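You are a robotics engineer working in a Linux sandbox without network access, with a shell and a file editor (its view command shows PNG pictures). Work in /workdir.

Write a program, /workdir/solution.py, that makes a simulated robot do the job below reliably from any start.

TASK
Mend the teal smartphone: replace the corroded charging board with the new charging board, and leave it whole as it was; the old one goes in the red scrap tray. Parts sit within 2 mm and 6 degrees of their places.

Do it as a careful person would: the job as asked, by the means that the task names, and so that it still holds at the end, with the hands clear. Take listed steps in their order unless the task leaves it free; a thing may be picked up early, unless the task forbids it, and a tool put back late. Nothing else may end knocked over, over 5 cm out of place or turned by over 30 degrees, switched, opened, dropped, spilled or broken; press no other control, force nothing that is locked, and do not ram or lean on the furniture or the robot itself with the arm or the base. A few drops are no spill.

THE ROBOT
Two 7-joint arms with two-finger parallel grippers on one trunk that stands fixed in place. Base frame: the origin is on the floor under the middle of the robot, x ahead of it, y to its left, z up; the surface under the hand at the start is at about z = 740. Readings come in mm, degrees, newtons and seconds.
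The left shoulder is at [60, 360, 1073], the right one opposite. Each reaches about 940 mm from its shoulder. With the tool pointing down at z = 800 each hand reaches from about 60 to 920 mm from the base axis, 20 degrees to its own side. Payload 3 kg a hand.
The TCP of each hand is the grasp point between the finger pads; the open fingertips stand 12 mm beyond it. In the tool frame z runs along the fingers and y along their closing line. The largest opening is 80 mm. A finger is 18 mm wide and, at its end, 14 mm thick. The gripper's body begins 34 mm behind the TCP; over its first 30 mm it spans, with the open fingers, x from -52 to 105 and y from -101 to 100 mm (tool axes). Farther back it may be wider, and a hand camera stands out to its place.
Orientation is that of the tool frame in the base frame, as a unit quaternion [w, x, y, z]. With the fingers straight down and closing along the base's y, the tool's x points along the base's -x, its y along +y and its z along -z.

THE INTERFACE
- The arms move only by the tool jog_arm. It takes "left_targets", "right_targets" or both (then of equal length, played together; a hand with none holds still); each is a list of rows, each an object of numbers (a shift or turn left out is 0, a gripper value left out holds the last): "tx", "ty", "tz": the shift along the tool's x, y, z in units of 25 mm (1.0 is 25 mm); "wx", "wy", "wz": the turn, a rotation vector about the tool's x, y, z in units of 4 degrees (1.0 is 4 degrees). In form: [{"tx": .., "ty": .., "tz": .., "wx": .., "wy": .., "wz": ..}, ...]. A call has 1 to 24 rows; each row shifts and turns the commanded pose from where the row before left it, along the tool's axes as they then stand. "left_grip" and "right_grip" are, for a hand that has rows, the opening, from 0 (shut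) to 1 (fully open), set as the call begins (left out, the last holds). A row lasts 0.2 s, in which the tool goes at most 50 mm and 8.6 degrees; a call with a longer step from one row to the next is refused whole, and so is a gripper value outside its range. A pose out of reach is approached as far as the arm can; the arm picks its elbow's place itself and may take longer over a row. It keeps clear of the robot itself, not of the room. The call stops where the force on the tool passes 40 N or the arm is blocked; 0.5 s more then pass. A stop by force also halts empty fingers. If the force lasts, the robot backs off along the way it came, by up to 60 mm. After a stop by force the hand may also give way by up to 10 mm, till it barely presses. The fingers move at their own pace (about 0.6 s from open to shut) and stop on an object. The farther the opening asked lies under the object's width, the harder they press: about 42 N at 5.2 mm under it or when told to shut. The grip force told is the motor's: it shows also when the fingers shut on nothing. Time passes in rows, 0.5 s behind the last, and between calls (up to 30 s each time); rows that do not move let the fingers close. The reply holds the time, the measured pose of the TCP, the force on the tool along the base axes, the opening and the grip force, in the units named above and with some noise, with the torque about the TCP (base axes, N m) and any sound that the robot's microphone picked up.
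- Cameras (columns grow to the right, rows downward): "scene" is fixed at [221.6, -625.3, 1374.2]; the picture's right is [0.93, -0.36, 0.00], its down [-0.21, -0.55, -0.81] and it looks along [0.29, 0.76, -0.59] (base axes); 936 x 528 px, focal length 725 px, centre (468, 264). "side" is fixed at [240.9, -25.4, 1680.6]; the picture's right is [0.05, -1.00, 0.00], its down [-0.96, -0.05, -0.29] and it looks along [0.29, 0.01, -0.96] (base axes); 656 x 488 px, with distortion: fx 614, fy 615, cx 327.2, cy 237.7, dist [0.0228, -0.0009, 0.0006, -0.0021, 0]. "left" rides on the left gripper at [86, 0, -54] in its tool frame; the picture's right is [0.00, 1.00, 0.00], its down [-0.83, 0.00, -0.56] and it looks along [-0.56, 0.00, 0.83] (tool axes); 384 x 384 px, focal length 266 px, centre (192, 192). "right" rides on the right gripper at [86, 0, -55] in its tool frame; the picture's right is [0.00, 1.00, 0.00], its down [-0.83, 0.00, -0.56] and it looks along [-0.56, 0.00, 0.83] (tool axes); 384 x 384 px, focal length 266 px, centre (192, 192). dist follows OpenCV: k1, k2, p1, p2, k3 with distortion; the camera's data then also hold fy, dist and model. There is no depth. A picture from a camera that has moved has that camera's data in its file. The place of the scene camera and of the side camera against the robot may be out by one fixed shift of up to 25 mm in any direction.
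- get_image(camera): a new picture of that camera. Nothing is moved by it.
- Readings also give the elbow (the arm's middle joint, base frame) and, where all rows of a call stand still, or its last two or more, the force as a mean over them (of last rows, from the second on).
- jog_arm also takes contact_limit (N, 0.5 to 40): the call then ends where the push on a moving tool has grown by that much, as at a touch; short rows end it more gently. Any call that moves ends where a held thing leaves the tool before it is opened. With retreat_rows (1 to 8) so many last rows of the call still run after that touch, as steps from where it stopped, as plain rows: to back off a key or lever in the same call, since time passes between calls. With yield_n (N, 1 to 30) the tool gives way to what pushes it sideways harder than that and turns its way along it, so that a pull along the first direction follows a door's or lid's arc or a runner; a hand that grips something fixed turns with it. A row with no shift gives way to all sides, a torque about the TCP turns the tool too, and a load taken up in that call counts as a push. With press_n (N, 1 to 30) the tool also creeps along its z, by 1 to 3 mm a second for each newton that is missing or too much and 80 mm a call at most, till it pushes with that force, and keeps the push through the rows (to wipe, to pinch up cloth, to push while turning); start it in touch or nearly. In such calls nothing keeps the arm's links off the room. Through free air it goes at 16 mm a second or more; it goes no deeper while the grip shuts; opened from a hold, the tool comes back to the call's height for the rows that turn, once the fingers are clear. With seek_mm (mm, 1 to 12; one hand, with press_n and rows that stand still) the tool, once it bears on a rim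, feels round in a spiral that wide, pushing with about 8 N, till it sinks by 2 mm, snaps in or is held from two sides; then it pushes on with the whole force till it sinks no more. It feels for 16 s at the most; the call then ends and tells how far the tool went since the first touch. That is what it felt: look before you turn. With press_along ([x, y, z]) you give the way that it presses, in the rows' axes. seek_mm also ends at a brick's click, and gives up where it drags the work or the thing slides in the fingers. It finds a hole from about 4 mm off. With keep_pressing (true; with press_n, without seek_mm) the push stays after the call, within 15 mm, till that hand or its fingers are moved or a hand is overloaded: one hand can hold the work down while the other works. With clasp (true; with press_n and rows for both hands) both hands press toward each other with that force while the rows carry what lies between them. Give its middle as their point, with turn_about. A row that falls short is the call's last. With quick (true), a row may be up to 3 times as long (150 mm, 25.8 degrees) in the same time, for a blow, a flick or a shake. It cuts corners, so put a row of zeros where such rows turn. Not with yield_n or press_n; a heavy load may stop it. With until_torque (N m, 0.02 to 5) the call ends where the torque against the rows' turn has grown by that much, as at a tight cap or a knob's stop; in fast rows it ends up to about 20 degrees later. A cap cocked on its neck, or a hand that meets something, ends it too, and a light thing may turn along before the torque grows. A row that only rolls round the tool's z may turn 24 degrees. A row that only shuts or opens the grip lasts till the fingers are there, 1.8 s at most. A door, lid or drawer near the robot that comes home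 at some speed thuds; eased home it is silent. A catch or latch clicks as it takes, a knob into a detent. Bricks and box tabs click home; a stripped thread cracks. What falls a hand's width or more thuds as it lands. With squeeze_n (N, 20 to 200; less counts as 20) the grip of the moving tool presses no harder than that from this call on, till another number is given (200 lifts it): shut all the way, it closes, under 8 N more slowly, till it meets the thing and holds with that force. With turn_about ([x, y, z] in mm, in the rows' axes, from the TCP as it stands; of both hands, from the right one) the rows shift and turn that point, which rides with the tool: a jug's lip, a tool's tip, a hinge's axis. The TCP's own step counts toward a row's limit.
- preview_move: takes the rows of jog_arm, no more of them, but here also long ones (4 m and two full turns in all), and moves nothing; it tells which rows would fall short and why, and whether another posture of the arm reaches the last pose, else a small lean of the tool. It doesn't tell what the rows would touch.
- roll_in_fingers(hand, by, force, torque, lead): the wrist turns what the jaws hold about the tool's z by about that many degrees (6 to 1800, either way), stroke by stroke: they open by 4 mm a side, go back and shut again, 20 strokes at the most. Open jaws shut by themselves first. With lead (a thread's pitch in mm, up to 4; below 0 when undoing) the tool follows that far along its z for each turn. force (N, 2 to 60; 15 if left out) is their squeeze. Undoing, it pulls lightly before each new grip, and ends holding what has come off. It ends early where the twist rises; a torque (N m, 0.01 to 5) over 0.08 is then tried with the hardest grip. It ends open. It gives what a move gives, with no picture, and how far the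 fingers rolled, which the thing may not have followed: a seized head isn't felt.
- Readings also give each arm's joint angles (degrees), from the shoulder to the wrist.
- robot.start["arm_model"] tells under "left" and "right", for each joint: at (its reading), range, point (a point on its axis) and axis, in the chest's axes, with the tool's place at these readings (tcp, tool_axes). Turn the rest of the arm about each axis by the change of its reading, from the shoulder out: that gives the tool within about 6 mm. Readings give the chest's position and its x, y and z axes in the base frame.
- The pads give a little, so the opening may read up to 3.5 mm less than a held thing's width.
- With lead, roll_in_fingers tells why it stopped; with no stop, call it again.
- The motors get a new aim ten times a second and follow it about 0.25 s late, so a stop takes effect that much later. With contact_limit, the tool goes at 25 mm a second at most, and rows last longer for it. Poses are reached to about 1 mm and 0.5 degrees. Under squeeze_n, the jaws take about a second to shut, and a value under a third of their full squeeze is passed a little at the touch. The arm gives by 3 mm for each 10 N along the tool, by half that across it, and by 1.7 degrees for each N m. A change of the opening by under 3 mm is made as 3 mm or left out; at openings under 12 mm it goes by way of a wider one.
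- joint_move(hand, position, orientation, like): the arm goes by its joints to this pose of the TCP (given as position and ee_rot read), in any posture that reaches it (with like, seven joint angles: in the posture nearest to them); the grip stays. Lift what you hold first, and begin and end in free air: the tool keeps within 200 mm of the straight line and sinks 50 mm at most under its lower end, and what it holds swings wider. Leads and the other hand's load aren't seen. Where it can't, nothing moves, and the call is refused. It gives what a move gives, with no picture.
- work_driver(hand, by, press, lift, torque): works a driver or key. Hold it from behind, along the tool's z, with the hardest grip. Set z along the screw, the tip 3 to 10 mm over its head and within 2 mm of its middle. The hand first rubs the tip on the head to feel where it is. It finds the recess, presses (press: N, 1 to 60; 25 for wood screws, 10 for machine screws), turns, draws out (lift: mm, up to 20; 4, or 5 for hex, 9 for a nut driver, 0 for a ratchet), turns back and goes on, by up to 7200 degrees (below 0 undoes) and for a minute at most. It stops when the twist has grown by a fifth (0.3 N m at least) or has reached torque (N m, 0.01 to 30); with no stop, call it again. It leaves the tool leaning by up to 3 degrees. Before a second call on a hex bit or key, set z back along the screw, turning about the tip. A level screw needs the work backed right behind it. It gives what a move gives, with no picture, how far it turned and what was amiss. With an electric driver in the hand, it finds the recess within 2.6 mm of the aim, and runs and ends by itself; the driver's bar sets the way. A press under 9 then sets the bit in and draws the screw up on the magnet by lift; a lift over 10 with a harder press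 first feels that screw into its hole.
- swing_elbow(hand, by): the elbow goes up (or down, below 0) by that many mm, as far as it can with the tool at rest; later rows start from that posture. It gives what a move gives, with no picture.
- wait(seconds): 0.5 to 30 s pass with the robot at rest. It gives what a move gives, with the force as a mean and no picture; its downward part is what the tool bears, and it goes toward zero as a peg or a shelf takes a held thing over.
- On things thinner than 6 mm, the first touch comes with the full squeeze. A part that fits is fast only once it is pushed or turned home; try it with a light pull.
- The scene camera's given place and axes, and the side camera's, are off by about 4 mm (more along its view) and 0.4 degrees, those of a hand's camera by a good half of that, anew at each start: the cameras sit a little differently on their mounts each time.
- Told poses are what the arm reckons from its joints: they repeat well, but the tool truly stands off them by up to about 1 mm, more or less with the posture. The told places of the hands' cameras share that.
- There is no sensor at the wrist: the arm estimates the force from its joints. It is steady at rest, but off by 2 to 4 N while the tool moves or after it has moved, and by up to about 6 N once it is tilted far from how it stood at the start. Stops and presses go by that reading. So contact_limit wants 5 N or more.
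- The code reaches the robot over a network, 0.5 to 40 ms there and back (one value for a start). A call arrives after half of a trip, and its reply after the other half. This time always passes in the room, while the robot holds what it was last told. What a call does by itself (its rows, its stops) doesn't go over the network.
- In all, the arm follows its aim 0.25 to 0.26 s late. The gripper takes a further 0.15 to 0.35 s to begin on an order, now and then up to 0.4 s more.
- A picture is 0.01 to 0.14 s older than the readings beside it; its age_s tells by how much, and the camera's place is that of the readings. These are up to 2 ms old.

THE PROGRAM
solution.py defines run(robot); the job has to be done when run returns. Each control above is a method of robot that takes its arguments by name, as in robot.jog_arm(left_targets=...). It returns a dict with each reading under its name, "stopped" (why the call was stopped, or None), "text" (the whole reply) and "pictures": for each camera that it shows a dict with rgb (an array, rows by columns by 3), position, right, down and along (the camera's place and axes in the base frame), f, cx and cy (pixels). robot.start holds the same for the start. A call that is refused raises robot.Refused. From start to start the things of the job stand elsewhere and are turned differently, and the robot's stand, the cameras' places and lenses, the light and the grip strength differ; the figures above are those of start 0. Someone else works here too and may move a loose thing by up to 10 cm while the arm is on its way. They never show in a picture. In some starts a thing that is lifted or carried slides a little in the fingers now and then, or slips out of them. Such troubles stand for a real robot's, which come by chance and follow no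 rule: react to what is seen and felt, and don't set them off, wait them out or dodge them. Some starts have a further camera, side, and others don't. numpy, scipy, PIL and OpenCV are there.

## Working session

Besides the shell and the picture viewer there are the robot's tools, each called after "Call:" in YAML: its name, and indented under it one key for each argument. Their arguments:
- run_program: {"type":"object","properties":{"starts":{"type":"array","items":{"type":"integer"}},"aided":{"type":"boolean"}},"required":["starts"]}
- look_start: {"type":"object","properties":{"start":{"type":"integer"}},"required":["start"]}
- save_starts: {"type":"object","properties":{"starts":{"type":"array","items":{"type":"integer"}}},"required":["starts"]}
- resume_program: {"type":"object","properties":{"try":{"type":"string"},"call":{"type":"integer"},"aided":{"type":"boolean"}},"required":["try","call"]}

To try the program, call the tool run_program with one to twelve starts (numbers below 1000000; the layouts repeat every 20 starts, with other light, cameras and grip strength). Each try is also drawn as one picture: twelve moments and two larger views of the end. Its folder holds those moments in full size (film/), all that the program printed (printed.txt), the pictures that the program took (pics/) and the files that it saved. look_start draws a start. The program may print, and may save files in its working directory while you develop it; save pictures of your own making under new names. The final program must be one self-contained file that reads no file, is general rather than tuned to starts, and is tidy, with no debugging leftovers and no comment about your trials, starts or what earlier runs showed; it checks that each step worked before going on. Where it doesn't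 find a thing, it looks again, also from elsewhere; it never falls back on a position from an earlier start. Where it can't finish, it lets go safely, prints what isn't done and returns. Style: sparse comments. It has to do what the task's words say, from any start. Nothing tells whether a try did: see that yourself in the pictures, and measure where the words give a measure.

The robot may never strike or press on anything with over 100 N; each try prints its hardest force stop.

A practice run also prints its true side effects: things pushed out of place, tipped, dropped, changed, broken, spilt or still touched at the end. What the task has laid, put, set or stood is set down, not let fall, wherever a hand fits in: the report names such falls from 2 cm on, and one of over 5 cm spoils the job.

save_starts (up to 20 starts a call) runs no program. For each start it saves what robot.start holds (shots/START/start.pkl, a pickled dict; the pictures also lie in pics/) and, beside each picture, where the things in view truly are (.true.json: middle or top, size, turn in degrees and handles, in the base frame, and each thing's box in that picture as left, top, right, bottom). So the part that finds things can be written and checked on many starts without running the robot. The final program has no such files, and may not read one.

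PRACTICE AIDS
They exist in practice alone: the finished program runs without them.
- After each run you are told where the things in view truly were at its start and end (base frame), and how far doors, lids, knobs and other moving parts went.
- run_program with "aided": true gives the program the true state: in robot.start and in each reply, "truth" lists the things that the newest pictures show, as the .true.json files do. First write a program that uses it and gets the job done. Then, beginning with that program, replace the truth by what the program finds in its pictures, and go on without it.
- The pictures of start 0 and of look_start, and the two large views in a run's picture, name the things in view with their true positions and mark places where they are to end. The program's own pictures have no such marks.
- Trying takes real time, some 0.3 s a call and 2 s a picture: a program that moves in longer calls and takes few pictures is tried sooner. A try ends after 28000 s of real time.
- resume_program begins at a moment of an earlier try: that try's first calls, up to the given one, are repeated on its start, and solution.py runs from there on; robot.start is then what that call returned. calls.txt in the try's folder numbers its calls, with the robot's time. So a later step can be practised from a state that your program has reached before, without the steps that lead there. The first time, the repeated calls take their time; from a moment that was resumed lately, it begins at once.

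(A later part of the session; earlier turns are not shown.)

```bash
cd /workdir; sed -n 330,900p dev/main.py
```

```text
        self.snapped |= any(line.startswith("heard") and "snap" in line for line in reply["text"].splitlines())

    def reaches(self, *poses):
        return all(math.hypot(T[0, 3] - 60, T[1, 3] - 360 * self.sign) < REACH for T in poses)

    def limit(self, yaw):
        """The nearest yaw that the wrist can take."""
        middle = -30 * self.sign
        return middle + np.clip(wrapped(yaw - middle), -105, 105)

    def can_turn(self, tool):
        yaw = yaw_of(tool @ DOWN)
        return abs(wrapped(self.limit(yaw) - yaw)) < 0.01

    def jog(self, rows, width=None, **options):
        options[f"{self.side}_targets"] = rows
        if width is not None:
            options[f"{self.side}_grip"] = float(width) / 80
        reply = self.robot.jog_arm(**options)
        self.read(reply)
        if self.held and self.width < self.held.span - 6:
            part, self.held, self.aim = self.held, None, self.tool
            raise Mishap(f"the {part.name} slipped out")
        return reply["stopped"]

    def move(self, target, width=None, step=40.0, **options):
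        """Go straight to target; tells whether the move was stopped."""
        start, way = self.aim, gap(target, self.aim)
        yaws = [self.limit(yaw_of(T @ DOWN)) for T in (start, target)]
        if abs(yaws[1] - yaws[0]) > 150:
            return self.move(pose(*(start[:3, 3] + way[:3] / 2), np.mean(yaws)) @ DOWN, width, step) or self.move(target, width, step)
        count = max(1, math.ceil(norm(way[:3]) / step), math.ceil(norm(way[3:]) / 7.5))
        rows = []
        for i in range(count):
            back = nudged(start, way * i / count)[:3, :3].T / count
            row = np.r_[back @ way[:3] / 25, back @ way[3:] / 4]
            rows.append(dict(zip(("tx", "ty", "tz", "wx", "wy", "wz"), map(float, row))))
        self.aim = target
        for i in range(0, count, 24):
            if self.jog(rows[i:i + 24], width, **options):
                done = (self.tool[:3, 3] - start[:3, 3]) @ way[:3] / max(way[:3] @ way[:3], 1e-6)
                self.aim = nudged(start, way * np.clip(done, 0, 1)) if "contact_limit" in options else self.tool
                return True
        miss = gap(self.tool, target)
        if norm(miss[:3]) > 5 or norm(miss[3:]) > 2:
            self.aim = self.tool
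            return True
        return False

    def go(self, target, width=None, step=40.0):
        if self.move(target, width, step):
            raise Mishap("the hand did not get where it should")

    def lift(self, height, step=10.0):
        self.go(raised(self.aim, height), step=step)

    def lower(self, z, tolerance=1.0):
        """Go down to z or until something pushes back; tells how far above z the tool ends."""
        free, stop = self.push, math.inf
        for _ in range(8):
            if self.move(raised(self.aim, z - self.tool[2, 3]), step=1.5, contact_limit=8):
                if self.tool[2, 3] > stop - 0.5:
                    break
                stop = self.tool[2, 3]
            if self.push - free > 4 or abs(self.tool[2, 3] - z) < tolerance:
                break
        return self.tool[2, 3] - z

    def settle(self, target, tolerance):
        """The joints stick over short ways, so repeat the approach until the reading is on target."""
        self.go(target, step=10)
        for attempt in range(12):
            error = gap(target, self.tool)
            if norm(error[:2]) < tolerance * (1 + attempt / 12):
                break
            aim = nudged(self.aim, (*(0.7 * error[:2]), 0, 0, 0, 0))
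            self.go(raised(aim, 2))
            self.go(aim)

    def grip(self, width, squeeze=200):
        self.jog([{"tx": 0.0}], width, squeeze_n=squeeze)

    def loosen(self):
        self.held = None
        self.jog([{"tx": 0.0}], min(self.width + 7, 80))

    def press(self, force):
        """Push along the fingers, then ease off."""
        for push in (force, 1):
            self.jog([{"tx": 0.0}] * 8, press_n=push)
        self.aim = at_height(self.aim, self.tool[2, 3])

    def picture(self):
        view = View(self.robot.get_image(camera=self.side)["pictures"][self.side])
        view.tool = view.T @ inv(self.MOUNT)
        return view

    def look(self):
        view = self.picture()
        view.T = view.tool @ self.mount
        view.hide_fingers(view.tool, self.width)
        return view

    def calibrate(self):
        """Find how the camera sits on its mount from where it sees the open fingers."""
        self.grip(80)
        view = self.picture()
        starts = [view.tool @ pose(*shift) for shift in itertools.product((-3.5, 0, 3.5), repeat=3)]
        T, score = view.fit(FINGERS, view.tool, (3, 3, 3, 0.2, 0.2, 0.2), starts)
        if score < FOUND:
            raise Mishap("the camera does not show the fingers clearly")
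        self.mount = inv(T) @ view.T


def viewpoint(T, height):
    """Upright tool pose whose camera looks at T from that high."""
    return pose(T[0, 3] + 85.5 - 0.47 * height, T[1, 3], T[2, 3] + height - 54.5) @ DOWN


class Job:
    def __init__(self, robot):
        self.hands = [Hand(robot, side) for side in ("left", "right")]
        self.hand = self.hands[0]
        self.poses = {}
        self.inside = {HOUSING, BATTERY, SPEAKER, OLD}
        self.mat = MAT_GUESS
        self.bench = None  # the phone's first place; the leaflet stands behind it
        self.spot = None  # bare mat for the part in the hand
        self.nominal = None  # that part's intended pose in the tool's frame

    def seat(self, part):
        return self.poses[CLAMP] @ pose(*part.seat)

    def place_of(self, thing):
        return self.seat(thing) if thing in self.inside else self.poses.get(thing)

    def travel(self, target, width=None):
        hand, floor = self.hand, self.mat + CARRY + FINGERTIP + 2
        step, way = 20.0 if hand.held else 40.0, gap(target, hand.aim)
        if norm(way[:2]) > 6 or norm(way[3:]) > 8:
            if hand.aim[2, 3] < floor - 1:
                hand.go(at_height(hand.aim, floor), step=10)
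            if target[2, 3] < floor:
                hand.go(at_height(target, floor), width, step)
        hand.go(target, width, step)

    def park(self, hand):
        top = max(self.mat + 300, hand.aim[2, 3])
        hand.go(at_height(level(hand.aim @ DOWN) @ DOWN, top))
        hand.go(pose(400, 450 * hand.sign, top) @ DOWN)

    def use(self, *poses):
        """Bring in a hand that reaches all these poses, if there is one."""
        able = [hand for hand in (self.hand, *self.hands) if hand.reaches(*poses)]
        if able and able[0] is not self.hand:
            self.park(self.hand)
            self.hand = able[0]
            self.travel(viewpoint(poses[0], 270))
            self.hand.calibrate()
        return bool(able)

    def find_phone(self):
        self.park(self.hands[1])
        for mat, x, y in itertools.product(MAT_GUESS + np.array([0, 35, -35]), (560, 400, 720), (100, -120, 320)):
            self.hand.go(viewpoint(pose(x, y, mat), 370))
            if self.hand.mount is None:
                self.hand.calibrate()
            first, score = self.hand.look().find(CLOSED, pose(x, y, mat), 280, (5, 5, 20, 0.5, 0.5, 5))
            if score < FOUND:
                continue
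            # A picture of the phone would not stay in place when seen from elsewhere.
            self.hand.go(pose(-40, 80 * np.sign(first[1, 3] - y)) @ self.hand.aim)
            T, score = self.hand.look().fit(CLOSED.edges, first, (5, 5, 20, 0.5, 0.5, 5))
            if score > FOUND + 0.1 and norm(gap(T, first)[:2]) < 10:
                self.poses[CLAMP] = self.bench = level(T)
                self.mat = T[2, 3]
                self.travel(viewpoint(T, 270))
                self.hand.calibrate()
                return self.locate(CLAMP)
        raise Mishap("the phone is not to be seen")

    def overviews(self, near):
        """Pictures of the bench from above, starting at near."""
        grid = [pose(x, y) @ self.bench for x in (-90, 40) for y in (0, -170, 170, -320, 320)]
        for T in [near] + sorted(grid, key=lambda T: norm(gap(T, near)[:2])):
            T = pose(min(T[0, 3], self.bench[0, 3] + 80), T[1, 3], self.mat)
            if self.use(viewpoint(T, 270)):
                self.travel(viewpoint(T, 270), 80)
                yield self.hand.look(), T

    def guesses(self, thing):
        last = self.poses.get(thing)
        if last is not None:
            yield last
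        for view, middle in self.overviews(self.bench if last is None else last):
            for height in (0,) if thing in (CLAMP, TRAY) else (3, 20):
                T, score = view.find(self.model(thing), raised(middle, height), 210, (5, 5, 5, 1, 1, 5))
                if score > FOUND - 0.1 and T[0, 3] < self.bench[0, 3] + 150:
                    yield level(T)

    def model(self, thing):
        return CLOSED if thing is CLAMP and HOUSING in self.inside else thing

    def measure(self, view, thing, guess):
        edges = self.model(thing).edges
        if thing in (CLAMP, TRAY):
            T, score = view.find(self.model(thing), guess, 40, (5, 5, 5, 0.15, 0.15, 5))
            if thing is CLAMP and abs(wrapped(yaw_of(T) - yaw_of(guess))) > 90 and HOUSING not in self.inside:
                T = T @ pose(yaw=180)
            return level(T), score
        T, score = view.find(thing, guess, 45, (5, 5, 10, 1, 1, 5))
        leans = [nudged(T, (0, 0, 0, *turn)) for turn in np.outer((-14, 14), T[:3, :2].T).reshape(4, 3)]
        leaning, better = view.fit(edges, T, (5, 5, 10, 15, 15, 5), [T] + leans)
        if better > score + 0.05 and tilt_of(leaning) > 3 and view.colour_fits(thing, leaning):
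            return leaning, better
        if abs(T[2, 3] - self.mat) < 2.5:
            T = view.fit(edges, at_height(level(T), self.mat), (3, 3, 0.5, 0.2, 0.2, 3))[0]
        return level(T), score

    def locate(self, thing, goal=None):
        """Measure thing from close above it; search the bench if it is not where it was."""
        for T in self.guesses(thing):
            for _ in range(3):
                if not self.use(T):
                    break
                if thing in (CLAMP, TRAY):
                    self.travel(viewpoint(T, 180), 80)
                else:
                    self.approach(thing, T, goal)
                guess, (T, score) = T, self.measure(self.hand.look(), thing, T)
                if score < (FOUND if thing in (CLAMP, TRAY) else SURE):
                    break
                if norm(gap(T, guess)[:3]) < 8 and (thing is TRAY or abs(gap(T, guess)[5]) < 10):
                    self.poses[thing] = T
                    if thing is CLAMP:
                        self.mat = T[2, 3]
                    return T
        raise Mishap(f"the {thing.name} is not to be seen")

    def track_phone(self, view):
        T, score = view.fit(CLAMP.edges, self.poses[CLAMP], (3, 3, 0.8, 0.15, 0.15, 2))
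        if score < FOUND - 0.1:
            raise Mishap("the phone has moved")
        self.poses[CLAMP] = level(T)

    def free_spot(self, part, hands):
        """The nearest patch of bare mat with room for the part and the fingers."""
        phone, start = at_height(self.poses[CLAMP], self.mat), self.place_of(part)
        cells, step = 150, 2.0
        axis = step * np.arange(-cells, cells + 1)
        grid = apply(phone, np.dstack([*np.meshgrid(axis, axis, indexing="ij"), np.zeros((len(axis),) * 2)]))
        cost = norm(grid - start[:3, 3], axis=2)
        if part is not NEW:
            cost -= 0.4 * norm(grid - self.poses[NEW][:3, 3], axis=2)
        for view, _ in self.overviews(pose(-60) @ phone):
            plan, seen = view.plan(phone, cells, step)
            around = seen & (norm(grid - phone[:3, 3], axis=2) < 170)
            if around.sum() < 3000:
                continue
            shade = cv2.GaussianBlur(plan, (0, 0), 1) / np.median(plan[around], axis=0)
            bare = seen & (np.ptp(shade, axis=2) < 0.16 * shade.mean(2)) & (shade.mean(2) > 0.62)
            room = np.ones([int((length + 48) / step) for length in part.size[:2]], np.uint8)
            free = (cv2.erode(bare.astype(np.uint8), room, borderValue=0) > 0) & (grid[..., 0] < self.bench[0, 3] + 50)
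            for point in grid[free][np.argsort(cost[free])]:
                spot = pose(*point, yaw_of(phone))
                if all(hand.reaches(spot) for hand in hands):
                    return spot
        raise Mishap(f"there is no room for the {part.name}")

    def grasp(self, part, T, goal):
        """Tool pose that grips the part at T, rather the way round that can also put it at goal."""
        hand = self.hand
        grips = [pose(z=FINGERTIP + part.tip, yaw=part.turn + flip) @ DOWN for flip in (0, 180)]
        return T @ max(grips, key=lambda g: (hand.can_turn(level(T) @ g), goal is None or hand.can_turn(goal @ g)))

    def approach(self, part, T, goal):
        tool = self.grasp(part, level(T), goal)
        self.travel(at_height(tool, max(tool[2, 3] + 20, self.mat + 50)), part.span + 12)

    def make_room(self, part, T):
        """Draw the tray away by its far wall if a finger would land on its rim; tells whether it did."""
        tray = self.poses[TRAY]
        rim = np.abs(apply(inv(level(T) @ pose(yaw=part.turn)) @ tray, TRAY.edges[:, :3]))
        away = -(inv(tray) @ T)[:2, 3]
        if not ((rim[:, 0] < 13) & (rim[:, 1] < part.span / 2 + 23)).any() or (np.abs(away) < (50, 38)).all():
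            return False
        tray, away = self.locate(TRAY), away / norm(away)
        hand, tool = self.hand, pose(*tray[:2, 3], self.mat + 11 + FINGERTIP) @ DOWN
        fingers = np.abs(tray[:2, :2].T) @ (9, 14)
        way = (((47, 35) - fingers) / np.maximum(np.abs(away), 0.01)).min() + 14
        self.travel(raised(tool, 20), 0)
        if hand.lower(tool[2, 3]) > 3:
            raise Mishap("the fingers do not get into the tray")
        hand.move(pose(*(way * tray[:2, :2] @ away)) @ hand.aim, step=4, contact_limit=12)
        hand.go(pose(*(-4 * tray[:2, :2] @ away)) @ hand.aim)
        self.locate(TRAY)
        return True

    def feel_top(self, part, tool):
        """The grasp, with its height taken from a touch on the part's top."""
        hand, depth = self.hand, part.size[2] - part.tip
        hand.go(raised(tool, 8), 0, step=10)
        hand.grip(0)
        error = hand.lower(tool[2, 3] + depth - 3) - 3
        if abs(error) > 2.2:
            raise Mishap(f"the {part.name} is not under the fingertips")
        hand.lift(8)
        hand.grip(part.span + 12)
        return raised(tool, error)

    def pick(self, part, goal):
        if part in self.inside:
            self.use(self.seat(part))
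            self.approach(part, self.seat(part), goal)
            self.track_phone(self.hand.look())
            T = self.seat(part)
        else:
            T = self.locate(part, goal)
            if self.make_room(part, T):
                self.use(T, goal)
                T = self.locate(part, goal)
        hand, tool, board = self.hand, self.grasp(part, T, goal), part in (OLD, NEW)
        self.poses[part], self.nominal = T, inv(tool) @ T
        # A board rolls in the pads if gripped a little too deep, and escapes if too shallow.
        if board and tilt_of(T) < 3:
            tool = self.feel_top(part, tool)
        hand.settle(raised(tool, 8), 0.6)
        if hand.lower(tool[2, 3], 0.3 if board else 0.6) > (1 if board else 2.5):
            raise Mishap(f"the fingers do not get down beside the {part.name}")
        hand.grip(0, 20 if board else 200)
        if not -4 < hand.width - part.span < 1.5:
            raise Mishap(f"the fingers missed the {part.name}")
        hand.held = part
        self.inside.discard(part)
        hand.lift(12, step=2.5)
        if hand.push < -8:
            hand.lower(tool[2, 3])
            hand.loosen()
            raise Mishap(f"the {part.name} does not come loose")

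    def grip_on(self, part):
        """The held part's pose in the tool's frame, seen against the bare mat."""
        view = self.hand.look()
        grip = self.nominal
        starts = [view.tool @ nudged(grip, (x, 0, z, 0, pitch, 0))
                  for x, z, pitch in itertools.product((-5, -2.5, 0, 2.5, 5), (0, 3), (-8, 0, 8))]
        guess = view.tool @ grip
        T, score = view.fit(part.edges, guess, (4, 4, 3, 8, 8, 2), starts)
        if score < FOUND:
            raise Mishap(f"the {part.name} sits askew in the fingers")
        return inv(view.tool) @ T

    def carry_pose(self, T, grip):
        """Upright tool pose that brings the held part over T, turned like it as far as the wrist goes."""
        tool = T @ inv(grip)
        return pose(*T[:2, 3], self.mat + CARRY + FINGERTIP + 2, self.hand.limit(yaw_of(tool @ DOWN))) @ DOWN

    def set_down(self, part, z):
        hand = self.hand
        hand.go(at_height(hand.aim, z + FINGERTIP + 12), step=6)
        hand.lower(z + FINGERTIP)
        self.poses[part] = at_height(level(hand.tool @ self.nominal), z)
        hand.loosen()
        hand.lift(20)

    def lay(self, part):
        self.travel(self.carry_pose(self.spot, self.nominal))
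        self.set_down(part, self.mat)

    def fetch(self, part, goal):
        """Take the part into a hand that can bring it to goal; failing that, toward the other hand."""
        start = self.place_of(part)
        direct = any(hand.reaches(start, goal) for hand in self.hands)
        if part in self.inside or abs(start[2, 3] - self.mat) > 1.5 or not direct:
            able = [hand for hand in (self.hand, *self.hands) if hand.reaches(start, goal)]
            self.spot = self.free_spot(part, able[:1] or self.hands)
        else:
            self.spot = at_height(level(start), self.mat)
        self.use(start, goal)
        self.pick(part, goal)
        if not self.hand.reaches(goal):
            raise Mishap(f"the {part.name} has to change hands")

    def set_aside(self, part):
        if part in self.inside or self.locate(part)[2, 3] > self.mat + 1.5:
            self.fetch(part, self.seat(part))
            self.lay(part)
            if self.locate(part)[2, 3] > self.mat + 1.5:
                raise Mishap(f"the {part.name} does not lie on the mat")

    def in_tray(self):
        tray = self.locate(TRAY)
        red, green, blue = self.hand.look().colours(raised(tray, 6), 84, 60)
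        foreign = (np.abs(green - blue) > 0.3 * np.maximum(green, blue) + 5) & (green + blue > 0.7 * red) | (green > red)
        print("foreign", foreign.mean())
        return foreign.sum() > 0.02 * 24 ** 2

    def scrap(self):
        if self.in_tray() and OLD not in self.inside:
            return
        if OLD not in self.inside:
            self.locate(OLD)
        tray = self.poses[TRAY]
        self.fetch(OLD, at_height(pose(*tray[:3, 3], yaw_of(self.place_of(OLD))), self.mat))
        hand = self.hand
        self.travel(pose(*tray[:2, 3], self.mat + CARRY + FINGERTIP + 2, yaw_of(hand.aim @ DOWN)) @ DOWN)
        view = hand.look()
        view.hide(apply(view.tool @ self.nominal, OLD.corners(1)))
        T, score = view.fit(TRAY.edges, tray, (5, 5, 1, 0.2, 0.2, 3))
        if score < FOUND - 0.15 or not view.colour_fits(TRAY, T):
            raise Mishap("the tray has moved")
        self.set_down(OLD, self.mat + 4)
        if not self.in_tray():
            raise Mishap("the corroded board is not in the tray")

    def fitting(self, part, grip):
        """Tool pose that seats the held part, with the closing line kept level."""
        seat = self.seat(part)
        tool = seat @ inv(grip)
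        tool = nudged(tool, (0, 0, 0, *(math.degrees(math.asin(tool[2, 1])) * tool[:3, 0])))
        tool[:3, 3] += apply(seat, part.key) - apply(tool @ grip, part.key)
        return raised(tool, seat[2, 3] - apply(tool @ grip, part.corners())[:, 2].min())

    def align(self, part, grip, bias):
        """Bring the part to just over its guides; gives the tool's height with the part seated."""
        hand = self.hand
        self.travel(raised(self.fitting(part, grip), part.lead + 5))
        for attempt in range(4):
            view = hand.look()
            moved = view.fit(part.edges, view.tool @ grip, (2, 2, 0.3, 0.3, 0.3, 0.3))
            if moved[1] < FOUND - 0.15 or norm(gap(moved[0], view.tool @ grip)[:3]) > 1.5:
                raise Mishap(f"the {part.name} has slid in the fingers")
            view.hide(apply(view.tool @ grip, part.corners(0.5)))
            self.track_phone(view)
            error = gap(pose(*bias) @ self.fitting(part, grip), view.tool)
            seated = nudged(hand.tool, error)
            if attempt and norm(error[:2]) < 0.4:
                break
            hand.settle(raised(seated, part.lead + 1.5), 0.3)
        return seated[2, 3]

    def check_seated(self, part):
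        self.approach(part, self.seat(part), None)
        view = self.hand.look()
        self.track_phone(view)
        T, score = view.fit(part.edges, self.seat(part), (2, 2, 0.2, 0.2, 0.2, 2))
        self.poses[part] = T
        error = gap(T, self.seat(part))
        if score < FOUND or norm(error[:2]) > 1.0 or abs(error[5]) > 1.5:
            raise Mishap(f"the {part.name} is not in its seat")

    def install(self, part):
        self.locate(part, self.seat(part))
        self.fetch(part, self.seat(part))
        hand = self.hand
        if self.poses[part][2, 3] > self.mat + 9:
            self.travel(self.carry_pose(self.spot, self.nominal))
        grip = self.grip_on(part)
        off = gap(grip, self.nominal)
        if norm(off[:3]) > 4 or abs(off[3]) > 11 or abs(off[4]) > 7 or not hand.can_turn(self.fitting(part, grip)):
            raise Mishap(f"the {part.name} needs a better grip")
        hand.snapped = False
        for bias in ((0, 0), (0, 0), (0.7, 0), (-0.7, 0), (0, 0.7), (0, -0.7)):
            z = self.align(part, grip, bias)
            if hand.lower(z - 1) - 1 < part.slack:
                break
            hand.go(at_height(hand.aim, z + part.lead + 3), step=3)
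        else:
            raise Mishap(f"the {part.name} does not go into its guides")
        for force in (25, 30):
            if part.snaps and not hand.snapped:
                hand.press(force)
        self.poses[part] = self.seat(part)
        hand.loosen()
        hand.lift(20)
        self.check_seated(part)
        if part.snaps and not hand.snapped:
            raise Mishap(f"the {part.name} has not snapped in")
        self.inside.add(part)

    def recover(self):
        hand = self.hand
        if hand.held:
            self.lay(hand.held)
        else:
            hand.loosen()
            hand.go(at_height(hand.aim, max(hand.aim[2, 3], self.mat + 60)), step=10)

    def persist(self, step, *args):
        for attempt in range(8):
            try:
                if attempt:
                    self.recover()
                    for thing in (TRAY, CLAMP):
                        if thing in self.poses:
                            self.locate(thing)
                return step(*args)
            except Mishap as mishap:
                print(f"{mishap}; trying again")
        raise Mishap("too many tries")

    def mend(self):
        self.persist(self.find_phone)
        for thing in (NEW, TRAY):
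            self.persist(self.locate, thing)
        for part in (HOUSING, BATTERY, SPEAKER):
            self.persist(self.set_aside, part)
        self.persist(self.scrap)
        for part in (NEW, SPEAKER, BATTERY, HOUSING):
            self.persist(self.install, part)


def run(robot):
    job = Job(robot)
    job.mend()
    job.travel(viewpoint(job.poses[CLAMP], 270), 80)
```

```bash
cd /workdir; cat dev/debug.py; cat dev/mkd.sh; cat dev/show.py; cat dev/ins.py; ls runs | tail -20
```

```text
# ---- dev-only tracing ----
import functools, pickle, traceback
np.set_printoptions(suppress=True, linewidth=170, precision=2)
_n = [0]
_last = {}
def _short(a):
    if isinstance(a, Thing): return a.name
    if isinstance(a, np.ndarray) and a.shape == (4, 4):
        T = a @ DOWN if a[2, 2] < 0 else a
        return f"({a[0,3]:.1f},{a[1,3]:.1f},{a[2,3]:.1f} y{yaw_of(T):.1f} t{tilt_of(T):.1f})"
    if isinstance(a, (tuple, list)): return '[' + ' '.join(map(_short, a)) + ']'
    if isinstance(a, (float, np.floating)): return f'{a:.2f}'
    if isinstance(a, (View, Hand)): return ''
    return str(a)
def _trace(cls, name, extra=None):
    f = getattr(cls, name)
    @functools.wraps(f)
    def g(self, *a, **k):
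        r = f(self, *a, **k)
        _log.write(f"{_last.get('t')} #{_last.get('calls')} {name} {' '.join(map(_short, a))} -> {_short(r)} {extra(self, r, *a) if extra else ''}\n"); _log.flush()
        return r
    setattr(cls, name, g)
_log = open('log.txt', 'w')
_read = Hand.read
def _r(self, reply):
    _read(self, reply); _last['t'] = reply['t']
    _last['calls'] = _last.get('calls', -2) + 1
    h = [l for l in reply['text'].split('\n') if 'heard' in l]
    if h or reply['stopped']: _log.write(f"{reply['t']}    {h} stopped={reply['stopped']} z={self.tool[2,3]} F={reply[self.side+'_ft_force']} w={self.width}\n")
    if h: _last.setdefault('sounds', []).append(h[0].split(':', 1)[1].strip()[:12])
Hand.read = _r
_pic = Hand.picture
def _p(self):
    v = _pic(self); _n[0] += 1; v.n = _n[0]; v.items = []; _last['view'] = v; _last['calls'] += 1
    _last.setdefault('views', []).append(v); v.width = self.width
    return v
Hand.picture = _p
_fit = View.fit
_depth = [0]
def _f(self, edges, guess, spread, *a, **k):
    r = _fit(self, edges, guess, spread, *a, **k)
    if not _depth[0]:
        name = next((t.name for t in (CLAMP, CLOSED, TRAY, HOUSING, BATTERY, SPEAKER, OLD, NEW) if t.edges is edges), 'fingers')
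        self.items.append((name, edges, r[0]))
        _log.write(f"      pic{self.n} fit {name} {_short(r)} d={gap(r[0], guess)}\n")
    return r
View.fit = _f
_find = View.find
def _fd(self, thing, *a):
    _depth[0] += 1; r = _find(self, thing, *a); _depth[0] -= 1
    self.items.append((thing.name, thing.edges, r[0])); _log.write(f"      pic{self.n} find {thing.name} {_short(r)}\n")
    return r
View.find = _fd
_trace(Hand, 'lower', lambda s, r, *a: f'F={s.push}')
_trace(Hand, 'press', lambda s, r, *a: f'z={s.tool[2,3]} F={s.push}')
_trace(Hand, 'grip', lambda s, r, *a: f'w={s.width} z={s.tool[2,3]}')
_trace(Hand, 'settle', lambda s, r, *a: f'err={gap(a[0], s.tool)}')
for _m in ('locate', 'free_spot', 'pick', 'lay', 'align', 'check_seated', 'scrap', 'install', 'set_aside', 'recover', 'make_room', 'feel_top'): _trace(Job, _m)
_trace(Job, 'grip_on', lambda s, r, *a: f'off={gap(r, s.nominal)}')
_print = print
def print(*a):
    _print(_last.get('t'), *a); _log.write('!!! ' + ' '.join(map(str, a)) + '\n')
_run = run
def run(robot):
    try:
        _run(robot)
    finally:
        _print('sounds', _last.get('sounds'))
        pickle.dump([dict(n=v.n, rgb=v.rgb.clip(0, 255).astype(np.uint8), T=v.T, tool=v.tool, f=v.f, centre=v.centre, hidden=v.hidden, items=v.items, width=v.width) for v in _last.get('views', [])], open('views.pkl', 'wb'))
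        _log.close()
#!/bin/bash
cat /workdir/dev/main.py /workdir/dev/debug.py "$@" > /workdir/solution.py
from tv import *
import sys
def views(run):
    out={}
    for d in pickle.load(open(glob.glob(f'/workdir/runs/{run}*')[0]+'/views.pkl','rb')):
        v=View.__new__(View); v.__dict__.update(d); v.rgb=d['rgb'].astype(np.float32); out[d['n']]=v
    return out
if __name__=='__main__':
    V=views(sys.argv[1]); ns=[int(a) for a in sys.argv[2:]] or list(V)
    s=2 if len(ns)<=6 else 1; ims=[]
    for n in ns:
        v=V[n]; last={name:(e,T) for name,e,T in v.items}
        im=draw(v,list(last.values()),s); cv2.putText(im,str(n),(5,18),0,.6,(0,255,255),2); ims.append(im)
    save(ims,cols=min(len(ns),3 if s==2 else 5))
import sys,re,glob
for d in sorted(sum([glob.glob(f'/workdir/runs/{a}*') for a in sys.argv[2:]],[])):
    L=open(d+'/log.txt').read().split('\n'); out=[]
    for i,l in enumerate(L):
        if f'grip_on {sys.argv[1]}' in l: out.append('off'+re.sub(r'\s+',' ',l.split('off=')[1]))
        if f'align {sys.argv[1]}' in l:
            j=i+1; n=0
            while j<len(L) and ' lower ' not in L[j] and '!!!' not in L[j]: n+='stopped=st' in L[j]; j+=1
            out.append(f"bias{re.findall(r'[[].*?[]]',l)[0]} stops{n} "+L[j].split('->')[-1].strip())
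        if f'check_seated {sys.argv[1]}' in l: out.append('seat'+re.sub(r'\s+',' ',L[i-1].split('d=')[1])[:13]+' s'+L[i-1].split(')')[1][:5])
    print(d.split('/')[-1],' | '.join(out))
010_start7
011_start0
012_start3
013_start3
014_start14
014_start21
014_start3
015_start21
016_start21
016_start3
017_start21
018_start0
018_start13
018_start16
019_start21
019_start25
019_start28
019_start32
019_start36
019_start40
```

```bash
cd /workdir; python3 dev/ins.py battery 014 018 019; echo; grep -h "stopped=" runs/019_*/log.txt | grep -v "stopped=None" | cut -c1-170 | grep -v "push on" | head -30; sed -n 1,200p runs/019_start28/log.txt | cut -c1-150 | tail -90
```

```text
014_start14 off[-0.6 -0.08 -0.06 -0.12 0.06 -0.22] | bias[0 0] stops2 0.56 F=0.7 | seat[-0.28 -0.12  s 0.85
014_start21 
014_start3 off[-0.64 -0.01 0.23 0.61 0.17 0.04] | bias[0 0] stops2 4.36 F=-1.2 | bias[0 0] stops2 4.61 F=2.4 | bias[0.70 0] stops0 0.48 F=2.4 | seat[ 0.1 -0.11 0 s 0.81
018_start0 
018_start13 
018_start16 
019_start21 off[-0.62 -0.02 0. 0.17 0.44 0.04] | bias[0 0] stops1 0.97 F=2.8 | seat[-0.08 -0.31  s 0.85
019_start25 
019_start28 off[-0.71 0.03 -0.04 0.12 0.41 0.08] | bias[0 0] stops2 5.20 F=1.2 | bias[0 0] stops3 4.04 F=1.0 | off[-1.52 0.02 0.4 0.12 0.47 -0.08] | off[-0.67 0.01 -0.04 0.15 0.47 -0.2 ] | bias[0 0] stops3 4.32 F=0.1 | off[-0.29 0.03 0.64 -0.02 0.58 -0.02] | bias[0 0] stops1 0.64 F=4.7 | seat[ 0.1 -0.4 -0 s 0.83
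019_start32 off[-0.08 0. 0.03 -0.06 0.21 0.23] | bias[0 0] stops0 0.81 F=2.7 | seat[-0.27 -0.12  s 0.85
019_start36 off[-0.21 -0.01 0.01 0.14 0.68 0.12] | bias[0 0] stops1 0.75 F=1.6 | seat[-0.13 0.03 - s 0.83
019_start40 off[ 0.24 -0.06 0.02 0.01 -0.04 -0.03] | bias[0 0] stops0 0.61 F=0.0 | seat[ 0.04 -0.4 - s 0.82

71.8    [] stopped=stopped in row 8 (left hand): the force on the tool changed by as much as was asked; the commanded pose now lies on the row's line, as far along as the
86.2    [] stopped=stopped in row 7 (left hand): the force on the tool changed by as much as was asked; the commanded pose now lies on the row's line, as far along as the
87.5    [] stopped=stopped in row 3 (left hand): the force on the tool changed by as much as was asked; the commanded pose now lies on the row's line, as far along as the
138.2    [] stopped=stopped in row 6 (left hand): the force on the tool changed by as much as was asked; the commanded pose now lies on the row's line, as far along as th
191.8    ['heard: snap'] stopped=stopped in row 5 (left hand): the force on the tool passed its limit at 40 N (the readings are from after the stop); the commanded pose i
219.4    [] stopped=stopped in row 6 (left hand): the force on the tool changed by as much as was asked; the commanded pose now lies on the row's line, as far along as th
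39.6    [] stopped=stopped in row 2 (left hand): the force on the tool changed by as much as was asked; the commanded pose now lies on the row's line, as far along as the
40.9    [] stopped=stopped in row 2 (left hand): the force on the tool changed by as much as was asked; the commanded pose now lies on the row's line, as far along as the
79.3    [] stopped=stopped in row 10 (left hand): the force on the tool changed by as much as was asked; the commanded pose now lies on the row's line, as far along as th
147.4    [] stopped=stopped in row 4 (left hand): the force on the tool changed by as much as was asked; the commanded pose now lies on the row's line, as far along as th
148.9    [] stopped=stopped in row 5 (left hand): the force on the tool changed by as much as was asked; the commanded pose now lies on the row's line, as far along as th
228.1    [] stopped=stopped in row 7 (left hand): the force on the tool passed its limit at 40 N (the readings are from after the stop); the commanded pose is now the mea
276.5    [] stopped=stopped in row 7 (left hand): the force on the tool passed its limit at 40 N (the readings are from after the stop); the commanded pose is now the mea
496.7    [] stopped=stopped in row 7 (left hand): the force on the tool passed its limit at 40 N (the readings are from after the stop); the commanded pose is now the mea
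549.9    [] stopped=stopped in row 7 (left hand): the force on the tool passed its limit at 40 N (the readings are from after the stop); the commanded pose is now the mea
585.4    [] stopped=stopped in row 7 (left hand): the force on the tool passed its limit at 40 N (the readings are from after the stop); the commanded pose is now the mea
63.4    [] stopped=stopped in row 9 (left hand): the force on the tool changed by as much as was asked; the commanded pose now lies on the row's line, as far along as the
83.4    [] stopped=stopped in row 9 (left hand): the force on the tool changed by as much as was asked; the commanded pose now lies on the row's line, as far along as the
99.5    [] stopped=stopped in row 6 (left hand): the force on the tool changed by as much as was asked; the commanded pose now lies on the row's line, as far along as the
100.8    [] stopped=stopped in row 3 (left hand): the force on the tool changed by as much as was asked; the commanded pose now lies on the row's line, as far along as th
142.1    [] stopped=stopped in row 6 (left hand): the force on the tool changed by as much as was asked; the commanded pose now lies on the row's line, as far along as th
143.4    [] stopped=stopped in row 3 (left hand): the force on the tool changed by as much as was asked; the commanded pose now lies on the row's line, as far along as th
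165.1    [] stopped=stopped in row 5 (left hand): the force on the tool changed by as much as was asked; the commanded pose now lies on the row's line, as far along as th
219.1    [] stopped=stopped in row 5 (left hand): the force on the tool changed by as much as was asked; the commanded pose now lies on the row's line, as far along as th
220.3    [] stopped=stopped in row 4 (left hand): the force on the tool changed by as much as was asked; the commanded pose now lies on the row's line, as far along as th
227.0    [] stopped=stopped in row 5 (left hand): the force on the tool changed by as much as was asked; the commanded pose now lies on the row's line, as far along as th
228.5    [] stopped=stopped in row 4 (left hand): the force on the tool changed by as much as was asked; the commanded pose now lies on the row's line, as far along as th
229.8    [] stopped=stopped in row 3 (left hand): the force on the tool changed by as much as was asked; the commanded pose now lies on the row's line, as far along as th
242.6    [] stopped=stopped in row 8 (left hand): the force on the tool changed by as much as was asked; the commanded pose now lies on the row's line, as far along as th
259.6    [] stopped=stopped in row 6 (left hand): the force on the tool passed its limit at 40 N (the readings are from after the stop); the commanded pose is now the mea
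      pic35 fit phone [(479.7,190.6,745.6 y-0.1 t0.0) 0.99] d=[ 0.04 -0.08  0.3   0.02  0.02 -0.13]
      pic35 fit new board [(429.1,190.0,764.6 y0.0 t0.1) 0.92] d=[ 0.05 -0.62 -0.01  0.05  0.01  0.12]
169.6 #163 check_seated new board -> None 
169.6 #163 install new board -> None 
      pic36 find speaker [(358.5,168.6,746.2 y-0.1 t1.5) 0.92]
      pic36 fit speaker [(358.8,168.6,746.0 y-0.0 t3.3) 0.93] d=[ 0.3   0.   -0.2  -0.02 -1.71  0.05]
      pic36 fit speaker [(358.4,168.6,746.2 y-0.1 t0.0) 0.85] d=[-0.1   0.   -0.1  -0.   -0.04  0.02]
172.5 #165 locate speaker (430.5,190.7,764.6 y-0.1 t0.0) -> (358.4,168.6,746.2 y-0.1 t0.0) 
      pic37 find speaker [(358.6,168.6,745.9 y-0.2 t1.6) 0.94]
      pic37 fit speaker [(359.0,168.6,745.6 y-0.3 t3.1) 0.94] d=[ 0.34 -0.   -0.22 -0.07 -1.52 -0.06]
      pic37 fit speaker [(358.3,168.6,746.1 y-0.2 t0.1) 0.89] d=[-0.34 -0.   -0.25 -0.   -0.05  0.03]
173.3 #167 locate speaker (430.5,190.7,764.6 y-0.1 t0.0) -> (358.3,168.6,746.1 y-0.2 t0.0) 
173.3 #167 make_room speaker (358.3,168.6,746.1 y-0.2 t0.0) -> False 
176.0 #170 settle (358.3,168.6,767.4 y-0.2 t0.0) 0.60 -> None err=[-0.32 -0.02  1.17 -0.11 -0.11  0.13]
177.5 #171 lower 759.37 0.60 -> 0.13 F=1.2
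178.9 #172 grip 0 200 -> None w=48.9 z=759.6
180.5 #173 pick speaker (430.5,190.7,764.6 y-0.1 t0.0) -> None 
      pic38 fit speaker [(359.6,169.1,757.4 y-0.1 t3.1) 0.90] d=[ 1.59  0.1  -0.79  0.63 -3.06  0.19]
180.5 #174 grip_on speaker -> (-1.6,0.1,14.1 y-0.2 t3.1) off=[-1.59  0.11  0.79 -0.64 -3.06 -0.2 ]
      pic39 fit speaker [(430.5,189.3,774.8 y0.1 t0.6) 0.85] d=[ 0.03  0.   -0.01  0.   -0.    0.  ]
      pic39 fit phone [(479.7,190.7,745.7 y-0.1 t0.2) 0.83] d=[ 0.02  0.16  0.11  0.01  0.19 -0.05]
187.1 #183 settle (430.3,190.5,786.2 y-0.4 t3.0) 0.30 -> None err=[-0.18  0.13  1.39 -0.04  0.14 -0.04]
      pic40 fit speaker [(430.8,190.7,770.9 y-0.2 t0.6) 0.87] d=[ 0.05  0.   -0.02 -0.01  0.02  0.02]
      pic40 fit phone [(479.6,190.7,745.8 y-0.2 t0.1) 0.99] d=[-0.08 -0.09  0.07  0.01  0.14 -0.03]
187.1 #184 align speaker (-1.6,0.1,14.1 y-0.2 t3.1) [0 0] -> 778.95 
188.6 #185 lower 777.95 -> 1.95 F=5.7
190.7    ['heard: snap'] stopped=None z=778.1 F=[-3.9, 4.3, 23.2] w=48.9
192.8 #187 press 25 -> None z=778.1 F=1.2
      pic41 fit phone [(479.7,190.7,745.9 y-0.1 t0.2) 0.85] d=[ 0.09 -0.    0.06  0.04  0.19  0.05]
      pic41 fit speaker [(430.6,190.7,764.9 y-0.2 t0.0) 0.90] d=[ 0.1  -0.06  0.06 -0.    0.01 -0.13]
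196.3 #191 check_seated speaker -> None 
196.3 #191 install speaker -> None 
      pic42 find battery [(340.3,242.5,745.7 y-0.2 t0.9) 1.00]
      pic42 fit battery [(340.2,242.5,745.8 y-0.2 t1.1) 1.00] d=[-0.09  0.    0.12 -0.05  0.17 -0.01]
      pic42 fit battery [(340.3,242.5,745.6 y-0.2 t0.2) 0.96] d=[ 0.07  0.   -0.68  0.02  0.17 -0.01]
197.4 #193 locate battery (470.7,190.7,765.9 y-0.1 t0.0) -> (340.3,242.5,745.6 y-0.2 t0.0) 
      pic43 find battery [(340.6,242.2,745.8 y-0.2 t0.8) 1.00]
      pic43 fit battery [(340.5,242.2,745.9 y-0.2 t1.0) 1.00] d=[-0.08  0.    0.1  -0.04  0.15 -0.  ]
      pic43 fit battery [(340.7,242.2,745.7 y-0.2 t0.2) 0.98] d=[ 0.1   0.01 -0.61  0.02  0.17 -0.05]
198.3 #195 locate battery (470.7,190.7,765.9 y-0.1 t0.0) -> (340.7,242.2,745.7 y-0.2 t0.0) 
198.3 #195 make_room battery (340.7,242.2,745.7 y-0.2 t0.0) -> False 
200.9 #198 settle (340.7,242.2,766.5 y-0.2 t0.0) 0.60 -> None err=[-0.4   0.13 -0.19 -0.11  0.   -0.12]
202.7 #199 lower 758.51 0.60 -> -0.01 F=0.4
204.3 #200 grip 0 200 -> None w=44.8 z=758.3
205.8 #201 pick battery (470.7,190.7,765.9 y-0.1 t0.0) -> None 
      pic44 fit battery [(341.2,241.7,757.6 y-0.2 t0.0) 0.96] d=[ 0.71  0.03  0.04 -0.12  0.41 -0.08]
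205.8 #202 grip_on battery -> (-0.7,0.0,12.8 y0.1 t0.4) off=[-0.71  0.03 -0.04  0.12  0.41  0.08]
      pic45 fit battery [(470.8,189.1,775.9 y-0.2 t0.0) 0.85] d=[-0.11  0.01  0.01  0.07 -0.05 -0.03]
      pic45 fit phone [(479.5,190.9,746.0 y-0.1 t0.2) 0.88] d=[-0.24  0.24  0.16  0.02  0.21  0.05]
217.6 #217 settle (470.3,190.5,785.2 y-0.0 t0.4) 0.30 -> None err=[-0.22 -0.28  0.59 -0.02  0.09  0.11]
      pic46 fit battery [(469.8,190.9,772.4 y-0.2 t0.5) 0.91] d=[-1.02  0.04  0.27 -0.02 -0.54  0.02]
      pic46 fit phone [(479.6,190.9,746.0 y-0.1 t0.2) 0.90] d=[0.12 0.01 0.01 0.02 0.18 0.  ]
217.6 #218 align battery (-0.7,0.0,12.8 y0.1 t0.4) [0 0] -> 778.60 
219.1    [] stopped=stopped in row 5 (left hand): the force on the tool changed by as much as was asked; the commanded pose now lies on the row's line
220.3    [] stopped=stopped in row 4 (left hand): the force on the tool changed by as much as was asked; the commanded pose now lies on the row's line
220.3 #220 lower 777.60 -> 5.20 F=1.2
      pic47 fit battery [(470.4,189.6,776.0 y-0.2 t0.0) 0.83] d=[-0.26  0.02  0.05  0.05 -0.02 -0.03]
      pic47 fit phone [(479.9,190.9,746.1 y-0.0 t0.2) 0.88] d=[ 0.31 -0.    0.02  0.01  0.17  0.02]
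225.5 #228 settle (470.4,190.7,785.3 y0.0 t0.5) 0.30 -> None err=[-0.19  0.2  -0.01 -0.05 -0.23  0.15]
      pic48 fit battery [(470.6,190.5,772.5 y-0.3 t0.0) 0.82] d=[-0.25  0.03  0.02  0.06 -0.02 -0.06]
      pic48 fit phone [(479.6,190.7,746.0 y-0.1 t0.2) 0.92] d=[-0.25 -0.15 -0.04  0.    0.18 -0.02]
225.5 #229 align battery (-0.7,0.0,12.8 y0.1 t0.4) [0 0] -> 778.86 
227.0    [] stopped=stopped in row 5 (left hand): the force on the tool changed by as much as was asked; the commanded pose now lies on the row's line
228.5    [] stopped=stopped in row 4 (left hand): the force on the tool changed by as much as was asked; the commanded pose now lies on the row's line
229.8    [] stopped=stopped in row 3 (left hand): the force on the tool changed by as much as was asked; the commanded pose now lies on the row's line
229.8 #232 lower 777.86 -> 4.04 F=1.0
      pic49 fit battery [(470.5,189.6,775.6 y-0.1 t0.0) 0.81] d=[-0.59 -0.03 -0.1  -0.02  0.12  0.08]
      pic49 fit phone [(479.5,190.7,746.1 y-0.1 t0.2) 0.89] d=[-0.13 -0.01  0.07  0.01  0.2  -0.02]
236.3 #242 settle (471.1,190.6,785.1 y0.0 t0.4) 0.30 -> None err=[ 0.12  0.2   0.2  -0.02 -0.21  0.12]
      pic50 fit battery [(469.4,190.6,772.2 y-0.0 t0.0) 0.78] d=[-1.59 -0.05 -0.04 -0.04 -0.01  0.16]
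!!! the battery has slid in the fingers; trying again
242.6    [] stopped=stopped in row 8 (left hand): the force on the tool changed by as much as was asked; the commanded pose now lies on the row's line
242.6 #247 lower 758.32 -> 0.58 F=1.8
244.6 #249 lay battery -> None 
244.6 #249 recover  -> None 
      pic51 find scrap tray [(407.8,-38.5,745.4 y22.7 t0.0) 0.99]
247.6 #252 locate scrap tray -> (407.8,-38.5,745.4 y22.7 t0.0) 
      pic52 find phone [(479.3,191.1,746.0 y-0.1 t0.1) 0.99]
249.4 #254 locate phone -> (479.3,191.1,746.0 y-0.1 t0.0) 
      pic53 find battery [(340.4,241.5,745.6 y-0.3 t0.9) 0.99]
      pic53 fit battery [(340.4,241.5,745.7 y-0.3 t1.0) 0.99] d=[-0.07  0.    0.08  0.08  0.15  0.01]
      pic53 fit battery [(340.5,241.5,745.5 y-0.3 t0.2) 0.97] d=[ 0.09  0.   -0.52  0.01  0.16 -0.03]
251.2 #256 locate battery (470.3,191.1,766.0 y-0.1 t0.0) -> (340.5,241.5,745.5 y-0.3 t0.0) 
      pic54 find battery [(340.4,241.6,745.8 y-0.3 t0.8) 1.00]
      pic54 fit battery [(340.3,241.6,745.9 y-0.3 t1.0) 1.00] d=[-0.07  0.    0.09 -0.06  0.14 -0.01]
      pic54 fit battery [(340.5,241.6,745.6 y-0.3 t0.2) 0.98] d=[ 0.13  0.01 -0.42  0.02  0.16 -0.03]
252.1 #258 locate battery (470.3,191.1,766.0 y-0.1 t0.0) -> (340.5,241.6,745.6 y-0.3 t0.0) 
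252.1 #258 make_room battery (340.5,241.6,745.6 y-0.3 t0.0) -> False 
257.6 #265 settle (340.5,241.6,766.4 y-0.3 t0.0) 0.60 -> None err=[-0.15 -0.03 -0.11  0.11 -0.    0.15]
259.6    [] stopped=stopped in row 6 (left hand): the force on the tool passed its limit at 40 N (the readings are from after the stop); the commanded/workdir/dev/ins.py:9: FutureWarning: Possible nested set at position 1
  out.append(f"bias{re.findall(r'[[].*?[]]',l)[0]} stops{n} "+L[j].split('->')[-1].strip())
```

```bash
cd /workdir; ls runs/019_start28 runs/019_start28/film | head -40; grep -n -B3 -A3 "passed its limit" runs/019_start{28,32,36,40}/log.txt | cut -c1-60,60-130 | grep -v "pic[0-9]" | cut -c1-150 | head -60; grep -h -o "passed its limit.*" runs/019_*/log.txt | head -3
```

```text
runs/019_start28:
calls.txt
film
film.png
log.txt
pics
printed.txt
solution.py
views.pkl

runs/019_start28/film:
00_0s.png
01_25s.png
02_47s.png
03_70s.png
04_96s.png
05_118s.png
06_150s.png
07_187s.png
08_232s.png
09_286s.png
10_355s.png
11_425s.png
runs/019_start28/log.txt-197-252.1 #258 locate battery (470.3,191.1,766.0 y-0.1 t0.0) -> (340.5,241.6,745.6 y-0.3 t0.0) 
runs/019_start28/log.txt-198-252.1 #258 make_room battery (340.5,241.6,745.6 y-0.3 t0.0) -> False 
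runs/019_start28/log.txt-199-257.6 #265 settle (340.5,241.6,766.4 y-0.3 t0.0) 0.60 -> None err=[-0.15 -0.03 -0.11  0.11 -0.    0.1
runs/019_start28/log.txt:200:259.6    [] stopped=stopped in row 6 (left hand): the force on the tool passed its limit at 40 N (the
runs/019_start28/log.txt-201-259.6 #266 lower 758.39 0.60 -> 0.11 F=0.3
runs/019_start28/log.txt-202-261.6 #267 grip 0 200 -> None w=44.8 z=758.4
runs/019_start28/log.txt-203-263.1 #268 pick battery (470.3,191.1,766.0 y-0.1 t0.0) -> None 
--
runs/019_start28/log.txt-251-!!! the battery has slid in the fingers; trying again
runs/019_start28/log.txt-252-346.7    [] stopped=stopped in row 8 (left hand): the force on the tool changed by as much as was ask
runs/019_start28/log.txt-253-347.4 #369 lower 758.08 -> 0.72 F=2.5
runs/019_start28/log.txt:254:348.8    [] stopped=stopped in row 1 (left hand): the force on the tool passed its limit at 40 N (the
runs/019_start28/log.txt-255-349.8 #371 lay battery -> None 
runs/019_start28/log.txt-256-349.8 #371 recover  -> None 
--
runs/019_start32/log.txt-34-53.0 #49 grip 0 200 -> None w=44.8 z=779.0
runs/019_start32/log.txt-35-54.5 #50 pick battery (571.5,139.5,765.9 y-0.0 t0.0) -> None 
runs/019_start32/log.txt-36-60.8 #54 lower 757.85 -> 0.85 F=1.8
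runs/019_start32/log.txt:37:61.9    [] stopped=stopped in row 1 (left hand): the force on the tool passed its limit at 40 N (the r
runs/019_start32/log.txt-38-62.8 #56 lay battery -> None 
--
runs/019_start32/log.txt-49-73.1 #67 grip 0 200 -> None w=49.0 z=778.7
runs/019_start32/log.txt-50-74.6 #68 pick speaker (531.3,139.7,764.6 y-0.0 t0.0) -> None 
runs/019_start32/log.txt-51-80.4 #72 lower 757.85 -> 0.65 F=2.1
runs/019_start32/log.txt:52:81.4    [] stopped=stopped in row 1 (left hand): the force on the tool passed its limit at 40 N (the r
runs/019_start32/log.txt-53-82.4 #74 lay speaker -> None 
--
runs/019_start32/log.txt-142-195.3 #180 align speaker (-0.2,0.1,14.4 y-0.3 t1.0) [0 0] -> 779.27 
runs/019_start32/log.txt-143-198.0 #182 lower 778.27 -> 1.13 F=5.4
runs/019_start32/log.txt:144:199.3    ['heard: snap'] stopped=stopped in row 4 (left hand): the force on the tool passed its limit
runs/019_start32/log.txt-145-201.4 #184 press 25 -> None z=776.9 F=1.0
--
runs/019_start36/log.txt-149-242.1    [] stopped=stopped in row 3 (left hand): the force on the tool changed by as much as was ask
runs/019_start36/log.txt-150-243.2    [] stopped=stopped in row 2 (left hand): the force on the tool changed by as much as was ask
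runs/019_start36/log.txt-151-243.2 #258 lower 778.18 -> 2.22 F=2.1
runs/019_start36/log.txt:152:244.8    ['heard: snap'] stopped=stopped in row 6 (left hand): the force on the tool passed its limit
runs/019_start36/log.txt-153-246.9 #260 press 25 -> None z=777.3 F=-0.7
--
runs/019_start40/log.txt-144-189.6 #185 locate battery (520.8,39.9,766.5 y0.2 t0.0) -> (393.0,89.4,746.0 y0.0 t0.0) 
runs/019_start40/log.txt-145-189.6 #185 make_room battery (393.0,89.4,746.0 y0.0 t0.0) -> False 
runs/019_start40/log.txt-146-190.8 #186 settle (393.0,89.4,766.8 y0.0 t0.0) 0.60 -> None err=[-0.53 -0.    0.22  0.11  0.    0.04]
runs/019_start40/log.txt:147:192.7    [] stopped=stopped in row 6 (left hand): the force on the tool passed its limit at 40 N (the
runs/019_start40/log.txt-148-192.7 #187 lower 758.82 0.60 -> -0.42 F=-0.3
runs/019_start40/log.txt-149-194.6 #188 grip 0 200 -> None w=44.9 z=758.5
runs/019_start40/log.txt-150-196.1 #189 pick battery (520.8,39.9,766.5 y0.2 t0.0) -> None 
passed its limit at 40 N (the readings are from after the stop); the commanded pose is now the measured one z=777.7 F=[-0.2, -0.1, 3.1] w=48.9
passed its limit at 40 N (the readings are from after the stop); the commanded pose is now the measured one z=771.5 F=[0.7, 0.5, -1.6] w=26.8
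passed its limit at 40 N (the readings are from after the stop); the commanded pose is now the measured one z=777.3 F=[2.4, -0.4, 0.6] w=26.8
```

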